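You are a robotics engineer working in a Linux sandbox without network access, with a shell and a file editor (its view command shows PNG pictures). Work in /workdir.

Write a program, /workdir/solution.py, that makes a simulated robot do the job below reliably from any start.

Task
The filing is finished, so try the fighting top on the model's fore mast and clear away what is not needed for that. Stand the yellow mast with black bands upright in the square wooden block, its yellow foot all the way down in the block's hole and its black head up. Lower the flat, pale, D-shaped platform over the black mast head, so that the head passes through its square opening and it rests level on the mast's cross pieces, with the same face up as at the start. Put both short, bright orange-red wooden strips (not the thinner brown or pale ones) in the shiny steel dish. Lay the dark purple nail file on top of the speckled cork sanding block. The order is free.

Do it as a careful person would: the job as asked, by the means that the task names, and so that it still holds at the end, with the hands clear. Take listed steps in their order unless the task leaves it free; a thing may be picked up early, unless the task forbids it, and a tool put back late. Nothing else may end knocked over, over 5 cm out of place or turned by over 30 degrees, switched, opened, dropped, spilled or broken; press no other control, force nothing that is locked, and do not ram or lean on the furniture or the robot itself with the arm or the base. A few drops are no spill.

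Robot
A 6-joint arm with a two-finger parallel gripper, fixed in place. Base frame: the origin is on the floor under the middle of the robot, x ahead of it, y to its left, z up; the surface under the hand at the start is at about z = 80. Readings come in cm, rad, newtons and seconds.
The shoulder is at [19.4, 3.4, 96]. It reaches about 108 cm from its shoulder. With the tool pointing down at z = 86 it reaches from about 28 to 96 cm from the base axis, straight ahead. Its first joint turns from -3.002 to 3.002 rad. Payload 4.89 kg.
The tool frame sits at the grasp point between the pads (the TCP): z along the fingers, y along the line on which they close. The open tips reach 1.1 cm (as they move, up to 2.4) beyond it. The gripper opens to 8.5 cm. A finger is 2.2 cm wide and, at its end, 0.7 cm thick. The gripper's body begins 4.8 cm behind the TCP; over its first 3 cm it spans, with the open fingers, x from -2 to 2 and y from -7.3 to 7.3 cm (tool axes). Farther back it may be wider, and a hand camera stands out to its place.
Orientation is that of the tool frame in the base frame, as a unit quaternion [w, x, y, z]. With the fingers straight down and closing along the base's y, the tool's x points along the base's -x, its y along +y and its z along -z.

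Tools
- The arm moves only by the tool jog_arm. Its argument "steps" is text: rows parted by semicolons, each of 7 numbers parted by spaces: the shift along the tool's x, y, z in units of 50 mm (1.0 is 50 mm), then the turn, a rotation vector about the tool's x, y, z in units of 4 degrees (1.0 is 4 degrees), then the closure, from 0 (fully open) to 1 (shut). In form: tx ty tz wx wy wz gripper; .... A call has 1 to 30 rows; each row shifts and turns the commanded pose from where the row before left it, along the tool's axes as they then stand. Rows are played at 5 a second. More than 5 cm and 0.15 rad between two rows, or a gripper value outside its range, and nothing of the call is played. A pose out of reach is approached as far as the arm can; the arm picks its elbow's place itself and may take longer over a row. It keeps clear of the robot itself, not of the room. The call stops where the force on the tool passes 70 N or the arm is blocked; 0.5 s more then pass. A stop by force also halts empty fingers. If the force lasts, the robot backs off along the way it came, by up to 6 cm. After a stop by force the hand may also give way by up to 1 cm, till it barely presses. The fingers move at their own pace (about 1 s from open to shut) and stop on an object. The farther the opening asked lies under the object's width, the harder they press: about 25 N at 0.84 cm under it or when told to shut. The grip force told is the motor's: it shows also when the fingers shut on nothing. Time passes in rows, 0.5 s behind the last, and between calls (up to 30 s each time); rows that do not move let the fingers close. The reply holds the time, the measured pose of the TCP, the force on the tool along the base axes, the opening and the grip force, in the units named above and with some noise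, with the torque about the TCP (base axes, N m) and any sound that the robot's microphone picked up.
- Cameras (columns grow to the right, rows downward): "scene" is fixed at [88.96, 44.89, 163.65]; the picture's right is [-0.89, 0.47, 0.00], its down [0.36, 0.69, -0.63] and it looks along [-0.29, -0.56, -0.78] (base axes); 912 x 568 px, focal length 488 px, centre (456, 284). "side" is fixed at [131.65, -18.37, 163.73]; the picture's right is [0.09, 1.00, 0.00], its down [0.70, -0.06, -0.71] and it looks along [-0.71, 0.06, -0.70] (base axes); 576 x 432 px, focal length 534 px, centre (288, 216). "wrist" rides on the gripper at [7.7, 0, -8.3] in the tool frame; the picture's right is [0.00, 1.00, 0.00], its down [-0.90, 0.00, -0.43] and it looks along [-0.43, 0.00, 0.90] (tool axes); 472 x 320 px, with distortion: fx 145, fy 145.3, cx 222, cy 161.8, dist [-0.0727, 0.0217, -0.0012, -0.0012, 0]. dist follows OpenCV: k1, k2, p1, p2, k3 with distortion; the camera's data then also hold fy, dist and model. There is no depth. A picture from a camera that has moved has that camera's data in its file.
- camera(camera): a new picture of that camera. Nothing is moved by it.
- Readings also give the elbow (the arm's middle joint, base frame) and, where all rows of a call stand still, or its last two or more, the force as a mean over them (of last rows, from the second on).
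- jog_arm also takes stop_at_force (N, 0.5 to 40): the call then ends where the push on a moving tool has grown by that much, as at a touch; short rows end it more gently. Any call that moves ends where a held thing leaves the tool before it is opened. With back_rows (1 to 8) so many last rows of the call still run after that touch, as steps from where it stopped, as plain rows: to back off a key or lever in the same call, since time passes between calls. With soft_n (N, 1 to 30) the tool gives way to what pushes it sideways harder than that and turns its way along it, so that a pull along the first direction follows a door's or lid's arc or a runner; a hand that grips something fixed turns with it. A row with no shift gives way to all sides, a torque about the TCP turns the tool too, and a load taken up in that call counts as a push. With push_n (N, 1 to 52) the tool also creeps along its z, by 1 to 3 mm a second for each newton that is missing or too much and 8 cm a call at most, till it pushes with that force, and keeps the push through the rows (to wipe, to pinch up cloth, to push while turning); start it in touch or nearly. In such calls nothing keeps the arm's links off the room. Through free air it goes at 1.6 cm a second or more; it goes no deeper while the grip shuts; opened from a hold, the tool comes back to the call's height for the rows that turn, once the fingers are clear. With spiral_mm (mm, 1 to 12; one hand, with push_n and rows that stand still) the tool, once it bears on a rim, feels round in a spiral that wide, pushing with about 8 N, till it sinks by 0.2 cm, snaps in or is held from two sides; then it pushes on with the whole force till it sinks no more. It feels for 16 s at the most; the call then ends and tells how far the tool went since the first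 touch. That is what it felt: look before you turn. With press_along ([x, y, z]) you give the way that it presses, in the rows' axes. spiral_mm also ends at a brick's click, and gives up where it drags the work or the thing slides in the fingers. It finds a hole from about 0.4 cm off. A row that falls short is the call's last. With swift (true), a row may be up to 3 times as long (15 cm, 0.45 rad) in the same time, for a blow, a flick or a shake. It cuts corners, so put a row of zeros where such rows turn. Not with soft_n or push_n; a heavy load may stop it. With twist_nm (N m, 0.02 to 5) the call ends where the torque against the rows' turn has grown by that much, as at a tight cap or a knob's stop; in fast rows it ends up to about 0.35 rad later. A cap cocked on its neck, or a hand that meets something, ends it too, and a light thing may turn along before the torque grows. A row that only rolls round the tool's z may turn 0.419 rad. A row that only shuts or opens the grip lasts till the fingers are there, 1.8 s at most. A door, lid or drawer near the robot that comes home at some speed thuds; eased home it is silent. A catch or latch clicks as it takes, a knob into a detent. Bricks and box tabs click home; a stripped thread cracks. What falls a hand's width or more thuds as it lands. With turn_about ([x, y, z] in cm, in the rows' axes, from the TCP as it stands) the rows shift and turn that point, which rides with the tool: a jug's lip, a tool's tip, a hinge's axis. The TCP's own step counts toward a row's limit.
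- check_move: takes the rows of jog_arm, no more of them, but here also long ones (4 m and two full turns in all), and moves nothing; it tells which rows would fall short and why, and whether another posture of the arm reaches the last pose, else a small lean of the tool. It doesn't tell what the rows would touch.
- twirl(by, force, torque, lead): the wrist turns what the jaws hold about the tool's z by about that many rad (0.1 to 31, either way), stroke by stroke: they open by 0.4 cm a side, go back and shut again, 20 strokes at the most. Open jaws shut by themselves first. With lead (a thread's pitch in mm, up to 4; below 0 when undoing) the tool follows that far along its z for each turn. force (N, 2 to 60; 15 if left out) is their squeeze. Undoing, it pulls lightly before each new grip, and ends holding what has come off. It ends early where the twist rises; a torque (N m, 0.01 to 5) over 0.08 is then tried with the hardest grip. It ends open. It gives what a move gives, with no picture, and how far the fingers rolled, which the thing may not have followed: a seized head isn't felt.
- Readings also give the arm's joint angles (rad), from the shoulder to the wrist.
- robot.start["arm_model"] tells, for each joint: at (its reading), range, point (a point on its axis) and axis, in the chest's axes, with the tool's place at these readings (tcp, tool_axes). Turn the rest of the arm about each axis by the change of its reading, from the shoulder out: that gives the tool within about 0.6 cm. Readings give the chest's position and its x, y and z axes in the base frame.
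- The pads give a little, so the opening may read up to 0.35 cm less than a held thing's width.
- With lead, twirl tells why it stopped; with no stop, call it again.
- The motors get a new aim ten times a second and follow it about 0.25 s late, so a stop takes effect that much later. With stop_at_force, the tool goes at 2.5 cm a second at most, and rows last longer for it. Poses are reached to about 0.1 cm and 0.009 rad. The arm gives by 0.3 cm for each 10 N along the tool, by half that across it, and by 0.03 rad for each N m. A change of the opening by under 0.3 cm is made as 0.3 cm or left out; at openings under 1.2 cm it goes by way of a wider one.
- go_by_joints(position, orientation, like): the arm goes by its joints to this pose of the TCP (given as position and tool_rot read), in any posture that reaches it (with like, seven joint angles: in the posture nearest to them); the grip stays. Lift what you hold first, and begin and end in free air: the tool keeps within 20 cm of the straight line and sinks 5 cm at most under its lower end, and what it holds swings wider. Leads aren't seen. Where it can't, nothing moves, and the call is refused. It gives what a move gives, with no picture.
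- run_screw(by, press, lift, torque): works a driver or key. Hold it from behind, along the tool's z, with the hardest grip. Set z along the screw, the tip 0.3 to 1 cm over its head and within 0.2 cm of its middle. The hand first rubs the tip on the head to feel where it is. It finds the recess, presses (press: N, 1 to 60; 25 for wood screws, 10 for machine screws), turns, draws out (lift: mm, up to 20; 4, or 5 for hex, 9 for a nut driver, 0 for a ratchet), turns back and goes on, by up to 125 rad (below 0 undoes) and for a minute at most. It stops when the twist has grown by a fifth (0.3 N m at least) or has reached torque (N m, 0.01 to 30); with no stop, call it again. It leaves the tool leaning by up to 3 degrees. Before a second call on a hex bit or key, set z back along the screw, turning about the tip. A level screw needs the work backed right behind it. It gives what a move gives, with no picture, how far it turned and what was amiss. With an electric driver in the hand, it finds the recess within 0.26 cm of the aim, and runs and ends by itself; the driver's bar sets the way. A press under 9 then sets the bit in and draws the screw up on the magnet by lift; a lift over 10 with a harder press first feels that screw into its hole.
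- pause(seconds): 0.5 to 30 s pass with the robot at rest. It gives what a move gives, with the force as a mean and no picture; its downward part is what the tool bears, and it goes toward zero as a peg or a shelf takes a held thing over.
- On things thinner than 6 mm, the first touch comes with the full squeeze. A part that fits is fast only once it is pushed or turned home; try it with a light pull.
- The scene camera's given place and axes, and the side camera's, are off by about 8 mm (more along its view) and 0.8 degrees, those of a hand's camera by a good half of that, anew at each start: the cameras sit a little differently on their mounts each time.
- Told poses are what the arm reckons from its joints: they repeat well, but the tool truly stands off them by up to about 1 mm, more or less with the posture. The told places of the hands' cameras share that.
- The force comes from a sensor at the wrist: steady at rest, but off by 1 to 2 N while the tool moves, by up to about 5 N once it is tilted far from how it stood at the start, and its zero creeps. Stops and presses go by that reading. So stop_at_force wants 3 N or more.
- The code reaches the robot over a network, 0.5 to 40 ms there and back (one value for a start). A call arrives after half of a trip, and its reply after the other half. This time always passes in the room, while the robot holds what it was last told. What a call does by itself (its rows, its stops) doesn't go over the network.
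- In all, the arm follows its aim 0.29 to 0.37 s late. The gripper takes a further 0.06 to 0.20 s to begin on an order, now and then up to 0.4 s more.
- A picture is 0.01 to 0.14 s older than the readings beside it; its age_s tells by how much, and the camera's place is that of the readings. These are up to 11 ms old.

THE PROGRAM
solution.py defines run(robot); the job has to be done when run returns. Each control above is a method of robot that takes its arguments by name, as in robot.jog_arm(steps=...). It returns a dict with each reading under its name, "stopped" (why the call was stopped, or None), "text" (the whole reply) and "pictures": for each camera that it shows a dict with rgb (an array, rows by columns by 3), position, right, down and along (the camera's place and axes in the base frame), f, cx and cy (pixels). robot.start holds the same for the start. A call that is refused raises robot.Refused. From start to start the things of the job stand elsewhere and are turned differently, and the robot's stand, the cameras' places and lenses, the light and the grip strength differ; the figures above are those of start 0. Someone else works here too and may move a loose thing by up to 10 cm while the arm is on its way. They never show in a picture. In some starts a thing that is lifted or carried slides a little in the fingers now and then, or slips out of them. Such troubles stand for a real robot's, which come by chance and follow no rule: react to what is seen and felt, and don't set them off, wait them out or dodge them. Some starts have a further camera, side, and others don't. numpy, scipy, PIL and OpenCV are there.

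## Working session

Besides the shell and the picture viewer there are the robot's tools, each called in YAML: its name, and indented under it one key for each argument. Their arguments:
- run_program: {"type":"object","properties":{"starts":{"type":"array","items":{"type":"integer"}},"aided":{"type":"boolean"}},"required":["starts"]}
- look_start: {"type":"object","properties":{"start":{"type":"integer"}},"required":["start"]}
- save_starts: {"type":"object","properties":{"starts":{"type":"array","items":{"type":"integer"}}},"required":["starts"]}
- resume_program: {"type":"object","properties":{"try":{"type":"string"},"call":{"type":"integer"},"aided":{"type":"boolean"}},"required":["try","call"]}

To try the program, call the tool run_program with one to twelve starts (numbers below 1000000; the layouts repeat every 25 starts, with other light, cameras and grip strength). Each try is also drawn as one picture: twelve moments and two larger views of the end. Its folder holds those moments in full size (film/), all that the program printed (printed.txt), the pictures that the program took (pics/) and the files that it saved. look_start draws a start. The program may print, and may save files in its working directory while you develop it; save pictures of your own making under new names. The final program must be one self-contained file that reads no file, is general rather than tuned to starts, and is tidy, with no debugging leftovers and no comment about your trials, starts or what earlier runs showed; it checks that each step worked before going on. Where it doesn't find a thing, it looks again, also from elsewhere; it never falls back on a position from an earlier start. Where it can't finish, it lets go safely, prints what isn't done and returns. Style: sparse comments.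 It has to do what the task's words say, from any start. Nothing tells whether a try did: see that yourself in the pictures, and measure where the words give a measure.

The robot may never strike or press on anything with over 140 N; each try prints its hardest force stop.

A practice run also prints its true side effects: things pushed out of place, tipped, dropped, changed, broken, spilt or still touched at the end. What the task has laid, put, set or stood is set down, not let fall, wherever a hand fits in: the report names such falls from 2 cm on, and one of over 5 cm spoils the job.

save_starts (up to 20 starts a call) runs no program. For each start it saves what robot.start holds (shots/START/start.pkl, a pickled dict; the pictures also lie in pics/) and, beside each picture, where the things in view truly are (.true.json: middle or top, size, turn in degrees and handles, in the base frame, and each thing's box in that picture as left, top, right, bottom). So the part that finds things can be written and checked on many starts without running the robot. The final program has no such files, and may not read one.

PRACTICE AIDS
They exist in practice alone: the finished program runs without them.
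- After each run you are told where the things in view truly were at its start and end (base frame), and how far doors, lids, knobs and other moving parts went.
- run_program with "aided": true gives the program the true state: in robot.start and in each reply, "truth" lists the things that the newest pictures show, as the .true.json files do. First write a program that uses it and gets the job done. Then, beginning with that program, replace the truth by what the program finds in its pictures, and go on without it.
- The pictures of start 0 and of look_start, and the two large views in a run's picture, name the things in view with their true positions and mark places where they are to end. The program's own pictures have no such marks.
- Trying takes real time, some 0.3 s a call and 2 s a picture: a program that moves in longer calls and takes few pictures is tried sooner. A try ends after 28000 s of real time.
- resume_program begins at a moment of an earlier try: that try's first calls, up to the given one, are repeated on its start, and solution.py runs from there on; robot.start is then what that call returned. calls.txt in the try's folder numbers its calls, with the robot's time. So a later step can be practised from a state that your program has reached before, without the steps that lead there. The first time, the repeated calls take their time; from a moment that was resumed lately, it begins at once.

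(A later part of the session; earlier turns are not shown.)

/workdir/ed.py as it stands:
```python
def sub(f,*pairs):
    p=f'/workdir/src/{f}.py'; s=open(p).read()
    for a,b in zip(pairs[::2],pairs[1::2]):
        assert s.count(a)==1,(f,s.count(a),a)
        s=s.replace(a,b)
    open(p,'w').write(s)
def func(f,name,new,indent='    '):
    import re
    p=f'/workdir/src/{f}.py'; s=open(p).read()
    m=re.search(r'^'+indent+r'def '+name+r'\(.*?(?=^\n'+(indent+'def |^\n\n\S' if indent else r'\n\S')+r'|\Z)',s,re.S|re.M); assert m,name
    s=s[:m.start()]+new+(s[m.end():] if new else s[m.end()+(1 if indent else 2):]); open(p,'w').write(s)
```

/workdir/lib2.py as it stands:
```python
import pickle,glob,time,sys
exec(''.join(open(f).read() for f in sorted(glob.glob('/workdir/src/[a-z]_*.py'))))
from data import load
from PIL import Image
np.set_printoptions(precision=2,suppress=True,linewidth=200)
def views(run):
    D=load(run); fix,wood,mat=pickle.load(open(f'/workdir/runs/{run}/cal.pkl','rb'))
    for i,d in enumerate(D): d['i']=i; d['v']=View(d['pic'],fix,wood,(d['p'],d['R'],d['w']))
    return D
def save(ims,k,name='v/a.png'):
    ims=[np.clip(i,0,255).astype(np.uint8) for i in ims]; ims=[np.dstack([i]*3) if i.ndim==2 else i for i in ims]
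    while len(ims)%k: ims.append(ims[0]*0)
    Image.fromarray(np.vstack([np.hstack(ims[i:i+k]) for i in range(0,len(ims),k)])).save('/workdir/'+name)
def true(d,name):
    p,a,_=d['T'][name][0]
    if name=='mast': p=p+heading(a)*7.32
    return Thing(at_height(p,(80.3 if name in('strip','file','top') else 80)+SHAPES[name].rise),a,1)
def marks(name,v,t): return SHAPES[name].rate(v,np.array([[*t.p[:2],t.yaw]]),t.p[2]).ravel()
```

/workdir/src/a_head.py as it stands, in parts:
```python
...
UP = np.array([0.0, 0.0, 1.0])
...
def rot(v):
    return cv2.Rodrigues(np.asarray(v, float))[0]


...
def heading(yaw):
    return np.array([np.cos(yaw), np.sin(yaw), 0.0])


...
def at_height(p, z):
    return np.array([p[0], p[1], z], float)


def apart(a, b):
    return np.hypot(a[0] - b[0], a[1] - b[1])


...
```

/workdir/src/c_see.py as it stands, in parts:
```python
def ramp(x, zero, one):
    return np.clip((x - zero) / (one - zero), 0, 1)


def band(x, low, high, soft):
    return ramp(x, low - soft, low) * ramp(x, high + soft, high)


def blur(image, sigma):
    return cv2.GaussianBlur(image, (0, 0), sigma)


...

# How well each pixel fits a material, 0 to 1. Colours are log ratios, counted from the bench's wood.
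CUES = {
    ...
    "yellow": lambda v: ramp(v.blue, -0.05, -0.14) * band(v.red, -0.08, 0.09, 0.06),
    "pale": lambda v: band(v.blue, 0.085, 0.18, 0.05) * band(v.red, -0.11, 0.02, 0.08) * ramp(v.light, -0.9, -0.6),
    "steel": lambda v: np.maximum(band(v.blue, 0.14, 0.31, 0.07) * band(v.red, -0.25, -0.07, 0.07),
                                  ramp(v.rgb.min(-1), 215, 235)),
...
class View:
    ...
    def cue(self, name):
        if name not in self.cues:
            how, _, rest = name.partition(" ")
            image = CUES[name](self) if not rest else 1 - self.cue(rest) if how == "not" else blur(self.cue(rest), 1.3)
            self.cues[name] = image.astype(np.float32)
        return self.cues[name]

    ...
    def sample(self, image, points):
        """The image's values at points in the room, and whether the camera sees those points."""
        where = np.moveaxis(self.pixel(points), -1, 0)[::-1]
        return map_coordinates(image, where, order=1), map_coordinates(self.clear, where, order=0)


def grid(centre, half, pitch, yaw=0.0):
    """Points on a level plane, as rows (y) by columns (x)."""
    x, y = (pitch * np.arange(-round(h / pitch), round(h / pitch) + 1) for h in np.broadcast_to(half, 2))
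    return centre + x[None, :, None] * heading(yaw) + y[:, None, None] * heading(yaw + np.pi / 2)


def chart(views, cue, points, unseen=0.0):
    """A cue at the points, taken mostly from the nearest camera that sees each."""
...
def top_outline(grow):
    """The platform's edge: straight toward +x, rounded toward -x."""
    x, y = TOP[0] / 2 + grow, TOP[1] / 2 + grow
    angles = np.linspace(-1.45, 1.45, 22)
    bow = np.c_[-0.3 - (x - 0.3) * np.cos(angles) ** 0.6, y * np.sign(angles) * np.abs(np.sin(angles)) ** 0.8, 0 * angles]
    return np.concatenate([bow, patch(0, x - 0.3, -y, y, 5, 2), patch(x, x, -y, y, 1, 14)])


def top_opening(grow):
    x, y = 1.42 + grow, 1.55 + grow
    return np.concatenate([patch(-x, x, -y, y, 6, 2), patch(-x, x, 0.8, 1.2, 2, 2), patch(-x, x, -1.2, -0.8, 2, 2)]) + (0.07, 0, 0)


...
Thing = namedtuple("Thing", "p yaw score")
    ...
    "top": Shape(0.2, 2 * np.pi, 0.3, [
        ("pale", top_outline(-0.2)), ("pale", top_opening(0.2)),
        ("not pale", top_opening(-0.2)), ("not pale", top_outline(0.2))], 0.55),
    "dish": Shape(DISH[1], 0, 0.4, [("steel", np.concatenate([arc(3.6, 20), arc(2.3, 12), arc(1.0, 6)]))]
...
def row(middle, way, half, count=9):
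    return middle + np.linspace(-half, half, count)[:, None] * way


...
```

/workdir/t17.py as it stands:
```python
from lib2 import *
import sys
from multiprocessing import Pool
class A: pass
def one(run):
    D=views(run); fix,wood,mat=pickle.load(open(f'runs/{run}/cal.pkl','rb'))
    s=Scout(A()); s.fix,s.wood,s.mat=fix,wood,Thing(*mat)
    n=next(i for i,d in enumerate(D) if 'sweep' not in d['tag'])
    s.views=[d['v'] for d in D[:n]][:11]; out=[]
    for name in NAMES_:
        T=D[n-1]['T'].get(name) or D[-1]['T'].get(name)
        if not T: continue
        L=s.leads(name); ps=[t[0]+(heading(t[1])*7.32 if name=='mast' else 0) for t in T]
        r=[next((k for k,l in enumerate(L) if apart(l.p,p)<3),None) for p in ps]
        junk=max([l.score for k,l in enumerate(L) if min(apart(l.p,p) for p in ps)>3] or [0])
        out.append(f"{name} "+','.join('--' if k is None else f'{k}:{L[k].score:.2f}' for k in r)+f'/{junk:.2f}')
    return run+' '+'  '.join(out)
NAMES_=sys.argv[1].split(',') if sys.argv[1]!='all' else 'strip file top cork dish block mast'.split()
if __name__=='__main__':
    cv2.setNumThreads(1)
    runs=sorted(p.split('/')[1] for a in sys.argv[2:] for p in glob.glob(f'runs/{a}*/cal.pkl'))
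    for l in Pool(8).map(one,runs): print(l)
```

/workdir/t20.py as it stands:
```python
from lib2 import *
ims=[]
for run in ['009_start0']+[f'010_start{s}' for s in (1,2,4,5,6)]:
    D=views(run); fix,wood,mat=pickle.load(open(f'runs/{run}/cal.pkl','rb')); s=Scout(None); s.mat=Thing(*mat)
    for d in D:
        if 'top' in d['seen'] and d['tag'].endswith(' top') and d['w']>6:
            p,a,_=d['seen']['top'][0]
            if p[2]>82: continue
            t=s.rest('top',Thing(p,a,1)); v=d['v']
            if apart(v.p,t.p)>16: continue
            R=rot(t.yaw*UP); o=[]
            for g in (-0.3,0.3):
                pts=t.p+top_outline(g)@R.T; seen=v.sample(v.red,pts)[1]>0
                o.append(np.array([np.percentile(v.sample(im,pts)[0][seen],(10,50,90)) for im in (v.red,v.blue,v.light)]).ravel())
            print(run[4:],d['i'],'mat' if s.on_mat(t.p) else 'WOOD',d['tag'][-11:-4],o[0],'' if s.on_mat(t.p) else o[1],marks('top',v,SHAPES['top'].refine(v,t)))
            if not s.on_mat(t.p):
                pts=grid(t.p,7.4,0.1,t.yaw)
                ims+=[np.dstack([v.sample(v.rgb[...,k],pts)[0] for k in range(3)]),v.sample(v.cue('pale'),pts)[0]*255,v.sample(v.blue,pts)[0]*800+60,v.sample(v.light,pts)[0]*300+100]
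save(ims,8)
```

View /workdir/v/a.png

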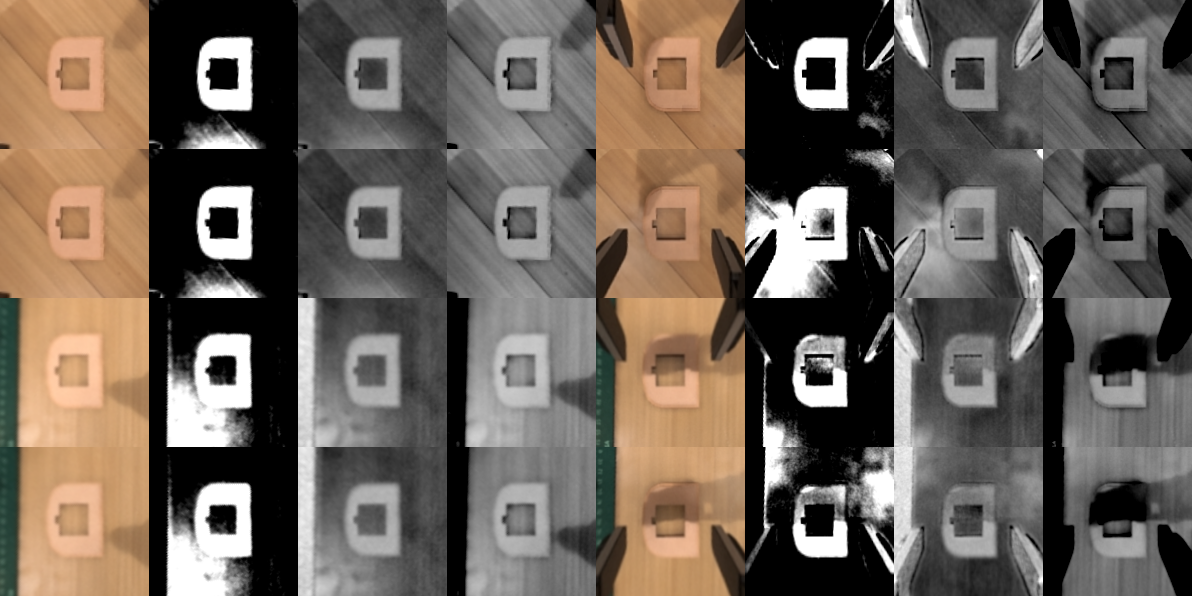

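```bash
cd /workdir && cat > t21.py <<'E'
from lib2 import *
for run in ['009_start0']+[f'010_start{s}' for s in (1,2,4,5,6)]:
    D=views(run); P=[]
    for d in D:
        if 'top' in d['seen']:
            p,a,_=d['seen']['top'][0]; v=d['v']
            if np.linalg.norm(v.p-p)>24 or p[2]>82 or d['w']<8: continue
            pts=p+0.1*UP+np.concatenate([top_outline(-0.55),top_opening(0.5)])@rot(a*UP).T; seen=v.sample(v.red,pts)[1]>0
            P.append(np.c_[tuple(v.sample(im,pts)[0][seen] for im in (v.rgb[...,0],v.rgb[...,1],v.red,v.blue))])
    P=np.concatenate(P); print(run,v.wood,' '.join(f"G{g}:R{np.median(P[m,0]):.0f} {np.median(P[m,2]):.2f} {np.median(P[m,3]):.2f} |" for g in range(120,240,12) if (m:=(abs(P[:,1]-g)<6)).sum()>8))
E
python3 -W ignore t21.py
```

```text
009_start0 [ 0.29 -0.39  4.66] G132:R175 -0.03 0.15 | G144:R188 -0.03 0.15 | G156:R197 -0.05 0.16 |
010_start1 [ 0.26 -0.35  4.9 ] G120:R158 0.01 0.10 | G156:R205 -0.02 0.14 | G168:R216 -0.02 0.14 | G180:R231 -0.03 0.15 | G192:R237 -0.05 0.15 |
010_start2 [ 0.3  -0.36  4.95] G120:R167 0.01 0.10 | G132:R181 0.00 0.11 | G144:R192 -0.00 0.11 | G168:R228 -0.01 0.13 | G180:R240 -0.03 0.15 | G192:R253 -0.04 0.15 | G204:R255 -0.08 0.15 | G216:R255 -0.12 0.15 |
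010_start4 [ 0.29 -0.34  5.01] G120:R168 0.03 0.09 | G132:R182 0.02 0.09 | G144:R197 0.01 0.09 | G156:R213 -0.00 0.11 | G180:R239 -0.03 0.14 | G192:R254 -0.04 0.14 | G204:R255 -0.09 0.15 | G216:R255 -0.12 0.15 | G228:R255 -0.17 0.15 |
010_start5 [ 0.26 -0.35  5.03] G120:R158 0.01 0.10 | G180:R234 -0.02 0.14 | G192:R241 -0.04 0.14 | G204:R252 -0.06 0.15 | G216:R255 -0.08 0.16 |
010_start6 [ 0.24 -0.33  5.03] G120:R159 0.03 0.09 | G144:R186 0.01 0.09 | G156:R198 0.00 0.10 | G192:R239 -0.04 0.14 | G204:R248 -0.05 0.14 | G216:R255 -0.08 0.14 | G228:R255 -0.12 0.15 |
```

```bash
cd /workdir && cat > e3.py <<'E'
from ed import *
sub('c_see',
'''    "pale": lambda v: band(v.blue, 0.085, 0.18, 0.05) * band(v.red, -0.11, 0.02, 0.08) * ramp(v.light, -0.9, -0.6),
''','''    "pale": lambda v: (band(v.red + v.blue + 0.1 * ramp(v.rgb[..., 0], 248, 254), 0.075, 0.22, 0.04)
                       * band(v.blue, 0.04, 0.18, 0.04) * ramp(v.light, -1.1, -0.8)),
''')
E
python3 -W ignore e3.py; python3 -W ignore t17.py top 009 010
sed -i "s/print(run\[4:\].*/f=SHAPES['top'].refine(v,t); print(run[4:],d['i'],'mat' if s.on_mat(t.p) else 'WOOD',d['tag'][-11:-4],marks('top',v,f),((f.p-t.p)@R)[:2],round(np.degrees(f.yaw-t.yaw),1))/; s/v.sample(v.blue,pts)\[0\]\*800+60/v.sample(v.blue+v.red,pts)[0]*1000+60/" t20.py; python3 -W ignore t20.py | awk '/WOOD/ || NR%3==0'
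```

```text
009_start0 top 0:0.93/0.57
010_start1 top 0:0.87/0.53
010_start2 top 0:0.85/0.53
010_start3 top 0:0.87/0.55
010_start4 top 0:0.75/0.55
010_start5 top 0:0.72/0.59
010_start6 top 0:0.85/0.54
start0 38 mat inspect [0.95 0.94 0.96 0.98] [ 0.02 -0.04] -0.1
start0 50 mat inspect [0.88 0.93 0.96 0.98] [0.02 0.02] 0.8
start1 24 mat inspect [0.79 0.93 0.97 0.98] [ 0.02 -0.08] 0.5
start2 24 mat inspect [0.74 0.89 0.98 0.98] [ 0.03 -0.03] 0.5
start2 37 mat confirm [0.83 0.98 0.96 0.98] [-0.01 -0.1 ] 0.5
start2 46 WOOD inspect [0.87 0.98 0.86 0.98] [ 0.07 -0.07] 0.5
start2 47 WOOD confirm [0.94 0.98 0.94 0.98] [ 0.12 -0.06] 0.0
start2 48 WOOD inspect [0.89 0.98 0.89 0.98] [ 0.07 -0.04] 0.5
start2 49 WOOD confirm [0.95 0.98 0.45 0.73] [0.03 0.15] -0.5
start4 46 mat inspect [0.66 0.75 0.98 0.98] [ 0.05 -0.05] 0.3
start4 49 mat confirm [0.92 0.98 0.98 0.98] [-0.   -0.06] -0.5
start5 58 WOOD inspect [0.94 0.98 0.65 0.9 ] [-0.03 -0.13] -0.3
start5 59 WOOD confirm [0.88 0.98 0.63 0.95] [ 0.03 -0.24] 0.9
start5 60 WOOD inspect [0.94 0.98 0.73 0.89] [-0.05 -0.11] -0.7
start5 61 WOOD confirm [0.95 0.98 0.87 0.92] [ 0.   -0.11] 0.0
start6 90 mat inspect [0.56 0.66 0.98 0.98] [ 0.05 -0.05] 0.5
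start6 93 mat confirm [0.94 0.98 0.98 0.98] [0. 0.] 0.0
```

View /workdir/v/a.png

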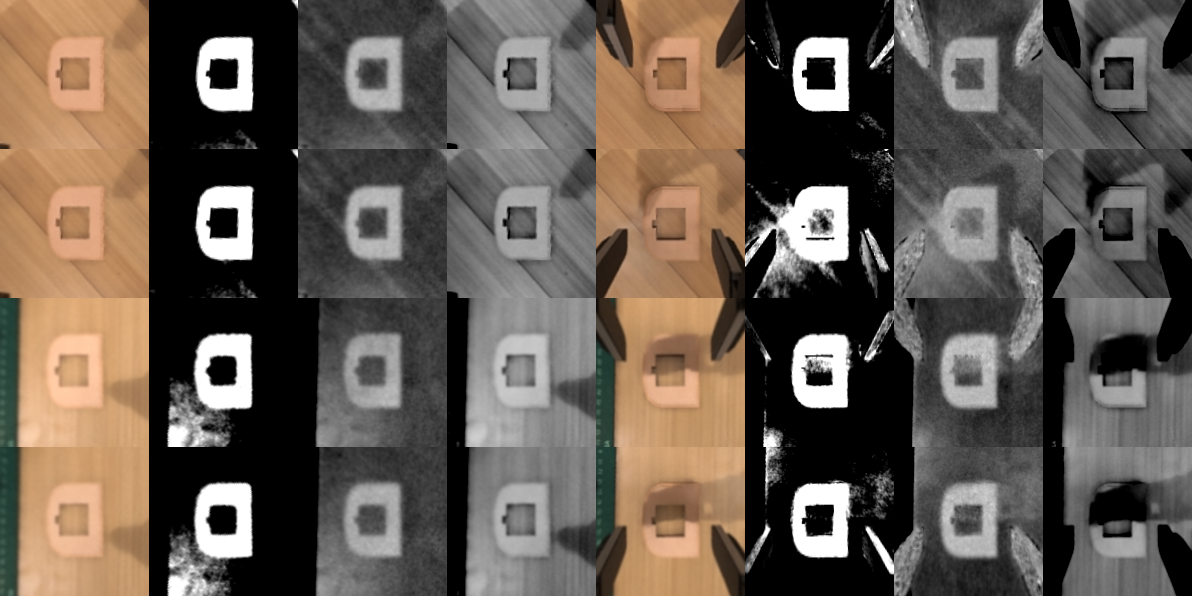

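```bash
cd /workdir && cat > e4.py <<'E'
from ed import *
sub('c_see',
'''    "pale": lambda v: (band(v.red + v.blue + 0.1 * ramp(v.rgb[..., 0], 248, 254), 0.075, 0.22, 0.04)
                       * band(v.blue, 0.04, 0.18, 0.04) * ramp(v.light, -1.1, -0.8)),
''','''    "pale": lambda v: band(pinkness(v), 0.088, 0.25, 0.04) * band(v.blue, 0.04, 0.18, 0.04) * ramp(v.light, -1.1, -0.8),
''',
'''# How well each pixel fits''','''def pinkness(view):
    """Hardly changed by shade and glare; made up for where red is clipped and where the mat's green bleeds in."""
    bleed = ramp(blur(view.cue("green"), 2.5), 0, 0.15) * ramp(view.blue, 0.05, 0.1)
    return view.red + view.blue + np.maximum(0.12 * ramp(view.rgb[..., 0], 248, 254), 0.07 * bleed)


# How well each pixel fits''',
'''        ("pale", top_outline(-0.2)), ("pale", top_opening(0.2)),
        ("not pale", top_opening(-0.2)), ("not pale", top_outline(0.2))], 0.55),''',
'''        ("pale", top_outline(-0.25)), ("pale", top_opening(0.25)),
        ("not pale", top_opening(-0.25)), ("not pale", top_outline(0.25))], 0.6),''')
E
python3 -W ignore e4.py; python3 -W ignore t17.py top 009 010;  python3 -W ignore t20.py | awk '/WOOD/ || NR%3==0'
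```

```text
009_start0 top 0:0.96/0.57
010_start1 top 0:0.97/0.65
010_start2 top 0:0.97/0.55
010_start3 top 0:0.97/0.55
010_start4 top 0:0.97/0.56
010_start5 top 0:0.96/0.57
010_start6 top 0:0.97/0.54
start0 38 mat inspect [0.98 0.97 0.97 0.98] [ 0.02 -0.05] 0.0
start0 50 mat inspect [0.98 0.95 0.97 0.98] [ 0.04 -0.  ] 0.3
start1 24 mat inspect [0.98 0.98 0.95 0.98] [ 0.02 -0.09] 0.0
start2 24 mat inspect [0.98 0.98 0.98 0.98] [ 0.   -0.05] 0.3
start2 37 mat confirm [0.98 0.98 0.98 0.98] [-0.03 -0.08] 0.0
start2 46 WOOD inspect [0.87 0.98 0.97 0.98] [ 0.08 -0.07] 0.3
start2 47 WOOD confirm [0.96 0.98 0.97 0.98] [ 0.11 -0.03] 0.0
start2 48 WOOD inspect [0.87 0.98 0.98 0.98] [ 0.07 -0.04] 0.0
start2 49 WOOD confirm [0.93 0.98 0.52 0.83] [0.02 0.15] -1.1
start4 46 mat inspect [0.97 0.98 0.97 0.98] [ 0.02 -0.07] 0.0
start4 49 mat confirm [0.98 0.98 0.98 0.98] [-0.   -0.06] -0.5
start5 58 WOOD inspect [0.92 0.98 0.9  0.97] [-0.03 -0.13] -0.3
start5 59 WOOD confirm [0.9  0.98 0.65 0.98] [ 0.   -0.21] 0.5
start5 60 WOOD inspect [0.92 0.98 0.93 0.97] [-0.03 -0.13] -0.3
start5 61 WOOD confirm [0.97 0.98 0.93 0.98] [ 0.02 -0.13] 0.5
start6 90 mat inspect [0.97 0.95 0.97 0.98] [ 0.02 -0.07] 0.0
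start6 93 mat confirm [0.98 0.98 0.98 0.98] [0.   0.04] -0.7
```

```bash
cd /workdir && cat > t22.py <<'E'
from lib2 import *
D=views('010_start6'); ims=[]
p,a,tl=[t for t in D[-1]['T']['strip'] if t[2]>45][0]; print(p,a,tl,D[-1]['T']['dish'])
t=Thing(at_height(p,80.4),a,1)
for d in D[19:]:
    v=d['v']
    if v.sample(v.red,t.p[None])[1][0]>0 and np.linalg.norm(v.p-t.p)<36 and len(ims)<32:
        prof=[np.array([v.sample(im,row(t.p+y*heading(a+np.pi/2),heading(a),2))[0].mean() for y in (-0.7,-0.3,-0.15,0,0.15,0.3,0.7)]) for im in (v.red,v.light)]
        print(d['i'],d['tag'][-22:],round(np.linalg.norm(v.p-t.p)),*prof)
        pts=grid(t.p,7.4,0.1,t.yaw)
        ims+=[np.dstack([v.sample(v.rgb[...,k],pts)[0] for k in range(3)]),v.sample(v.red+v.blue,pts)[0]*800+80]
save(ims,8)
E
python3 -W ignore t22.py
```

```text
[ 40.9 -44.1  80.2] 1.9722220547535925 90 [(array([ 20.7, -43.8,  81. ]), np.float64(2.8099800957108707), None)]
19 s_cleared/inspect dish 33 [-0.04 -0.05 -0.05 -0.04 -0.01  0.02 -0.03] [ 0.07  0.11  0.1   0.01 -0.21 -0.42 -0.09]
20 ar_strip/inspect strip 25 [-0.05 -0.05 -0.05 -0.04 -0.02 -0.   -0.03] [-0.02 -0.    0.04  0.01 -0.17 -0.36 -0.13]
25 clear_strip/sweep 36 [-0.04 -0.04 -0.04 -0.04 -0.03 -0.02 -0.03] [0.17 0.19 0.22 0.23 0.19 0.15 0.15]
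26 clear_strip/sweep 32 [ 0.02  0.13  0.1   0.02 -0.02 -0.01 -0.  ] [-0.45 -0.87 -0.69 -0.24 -0.08 -0.11 -0.12]
29 s_cleared/inspect dish 33 [-0.05 -0.05 -0.05 -0.04 -0.01  0.01 -0.03] [ 0.14  0.18  0.18  0.09 -0.13 -0.33  0.  ]
30 ar_strip/inspect strip 26 [-0.05 -0.05 -0.05 -0.05 -0.03 -0.01 -0.03] [ 0.04  0.06  0.12  0.09 -0.1  -0.28 -0.07]
34 clear_strip/sweep 36 [-0.04 -0.04 -0.04 -0.04 -0.03 -0.03 -0.03] [0.07 0.09 0.11 0.12 0.09 0.04 0.04]
35 clear_strip/sweep 32 [ 0.02  0.13  0.08  0.   -0.02 -0.01 -0.01] [-0.4  -0.84 -0.56 -0.13 -0.01 -0.04 -0.04]
63 s_cleared/inspect dish 33 [-0.05 -0.06 -0.06 -0.04 -0.01  0.01 -0.03] [ 0.17  0.21  0.21  0.12 -0.1  -0.32  0.02]
64 ar_strip/inspect strip 26 [-0.05 -0.04 -0.05 -0.04 -0.02 -0.   -0.03] [-0.01 -0.01  0.03 -0.   -0.18 -0.35 -0.12]
68 clear_strip/sweep 36 [-0.04 -0.04 -0.04 -0.04 -0.03 -0.03 -0.03] [0.05 0.07 0.09 0.09 0.06 0.02 0.02]
69 clear_strip/sweep 32 [ 0.01  0.13  0.1   0.02 -0.02 -0.01 -0.01] [-0.45 -0.91 -0.71 -0.22 -0.06 -0.09 -0.07]
72 s_cleared/inspect dish 33 [-0.04 -0.05 -0.05 -0.04 -0.02  0.01 -0.02] [ 0.13  0.16  0.16  0.1  -0.08 -0.33 -0.05]
73 ar_strip/inspect strip 26 [-0.05 -0.04 -0.05 -0.04 -0.02 -0.   -0.03] [ 0.06  0.07  0.13  0.11 -0.07 -0.26 -0.04]
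77 clear_strip/sweep 36 [-0.04 -0.04 -0.04 -0.03 -0.03 -0.02 -0.03] [0.09 0.11 0.14 0.14 0.11 0.06 0.06]
78 clear_strip/sweep 32 [ 0.02  0.16  0.13  0.03 -0.02 -0.02 -0.01] [-0.34 -0.78 -0.64 -0.17  0.01 -0.01 -0.01]
```

View /workdir/v/a.png

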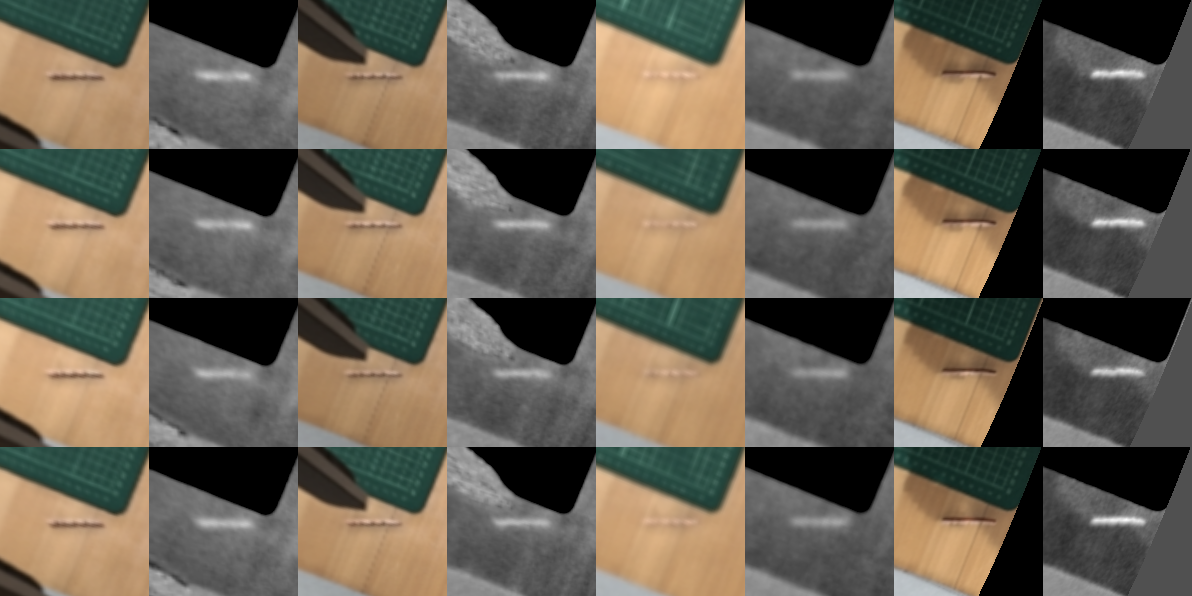

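```bash
cd /workdir && cat > t23.py <<'E'
from lib2 import *
ims=[]
for run in ['009_start0']+[f'010_start{s}' for s in (1,2,4,5,6)]:
    D=views(run); t=true(D[-1],'dish'); A=[]
    for d in D:
        v=d['v']
        if d['tag'].endswith('cleared/inspect dish') and apart(v.p,t.p)<10:
            floor=at_height(t.p,81.3); pts=grid(floor,5.15,0.1); A.append(chart([v],'red',pts)[np.linalg.norm(pts-floor,axis=-1)<4.45].sum()*0.01/2.7)
    print(run,np.array(A))
    if run[-1] in '124':
      for tag in ('find_head','top_fitted'):
        d=[d for d in D if d['tag'].endswith(tag)][-1]; v=d['v']; p,a,_=D[-1]['T']['block'][0]
        pts=grid(at_height(p,105.1),7.5,0.05,a)
        ims+=[np.dstack([v.sample(v.rgb[...,k],pts)[0] for k in range(3)])[::-1]]
save(ims,4)
E
python3 -W ignore t23.py; grep -A3 -h "~MOVED\|Dropped" runs/010_start2/dbg.txt | grep "MOVED\|jog" | head -12 | cut -c1-110;  grep -B2 -h "Dropped" runs/010_start2/dbg.txt | grep jog | cut -c1-130
```

```text
009_start0 [0.   0.93 1.88 1.9 ]
010_start1 [0.   1.05 1.99 2.03]
010_start2 [0.   1.   2.   1.91]
010_start4 [0.   0.   0.   0.77 0.77 1.53 1.53]
010_start5 [0.   0.   0.   0.   0.   0.   0.   0.9  0.86 1.59 1.68]
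010_start6 [0.   0.97 0.97 0.98 0.98 1.01 1.03 0.99 0.96]
  ~MOVED strip [ 24.7 -49.4  81.1] -70.0 0
  ~MOVED strip [ 26.9 -48.1  81.1] -70.0 0
.jog 64 1  t 121.0 [25.83, -48.75, 93.91] F [-0.1, 0.0, -0.1] w 8.52 
 ~MOVED file [82.7  6.2 83.2] -18.0 0
.jog 88 1  t 164.6 [82.65, 6.13, 94.12] F [0.1, -0.3, -0.5] w 8.48 
.jog 105 5  t 201.5 [58.35, -9.39, 99.86] F [2.4, -2.5, 0.9] w 0.0 
.jog 106 1  t 203.6 [58.35, -9.39, 99.86] F [2.4, -2.4, 1.0] w 8.52 
  ~MOVED mast [ 75.6 -12.4  82.3] -146.0 83
  .jog 109 12  t 209.8 [76.15, -27.06, 91.46] F [0.0, -0.1, -0.2] w 8.52 
  ~MOVED mast [ 42.1 -28.5  95.6] -45.0 2
.jog 139 1  t 262.2 [36.4, -34.22, 91.55] F [2.8, -2.1, 1.4] w 8.52 
.jog 155 5  t 293.5 [45.74, -24.72, 119.68] F [0.2, -0.6, -0.4] w 0.0 
  .jog 104 30  t 199.7 [58.35, -9.38, 95.83] F [2.3, -1.8, 1.5] w 0.0 stopped in row 16: the held thing left the tool; the command
  .jog 154 15  t 291.7 [45.77, -24.73, 115.65] F [0.5, -0.5, -0.7] w 4.56 stopped in row 15: the held thing left the tool; the com
  .jog 197 2  t 389.9 [42.22, -28.46, 114.23] F [0.7, -0.6, -0.4] w 5.64 
  .jog 198 18 4.0 t 391.4 [42.24, -28.47, 112.34] F [0.6, -0.8, -0.3] w 2.48 stopped in row 6: the held thing left the tool; the c
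```

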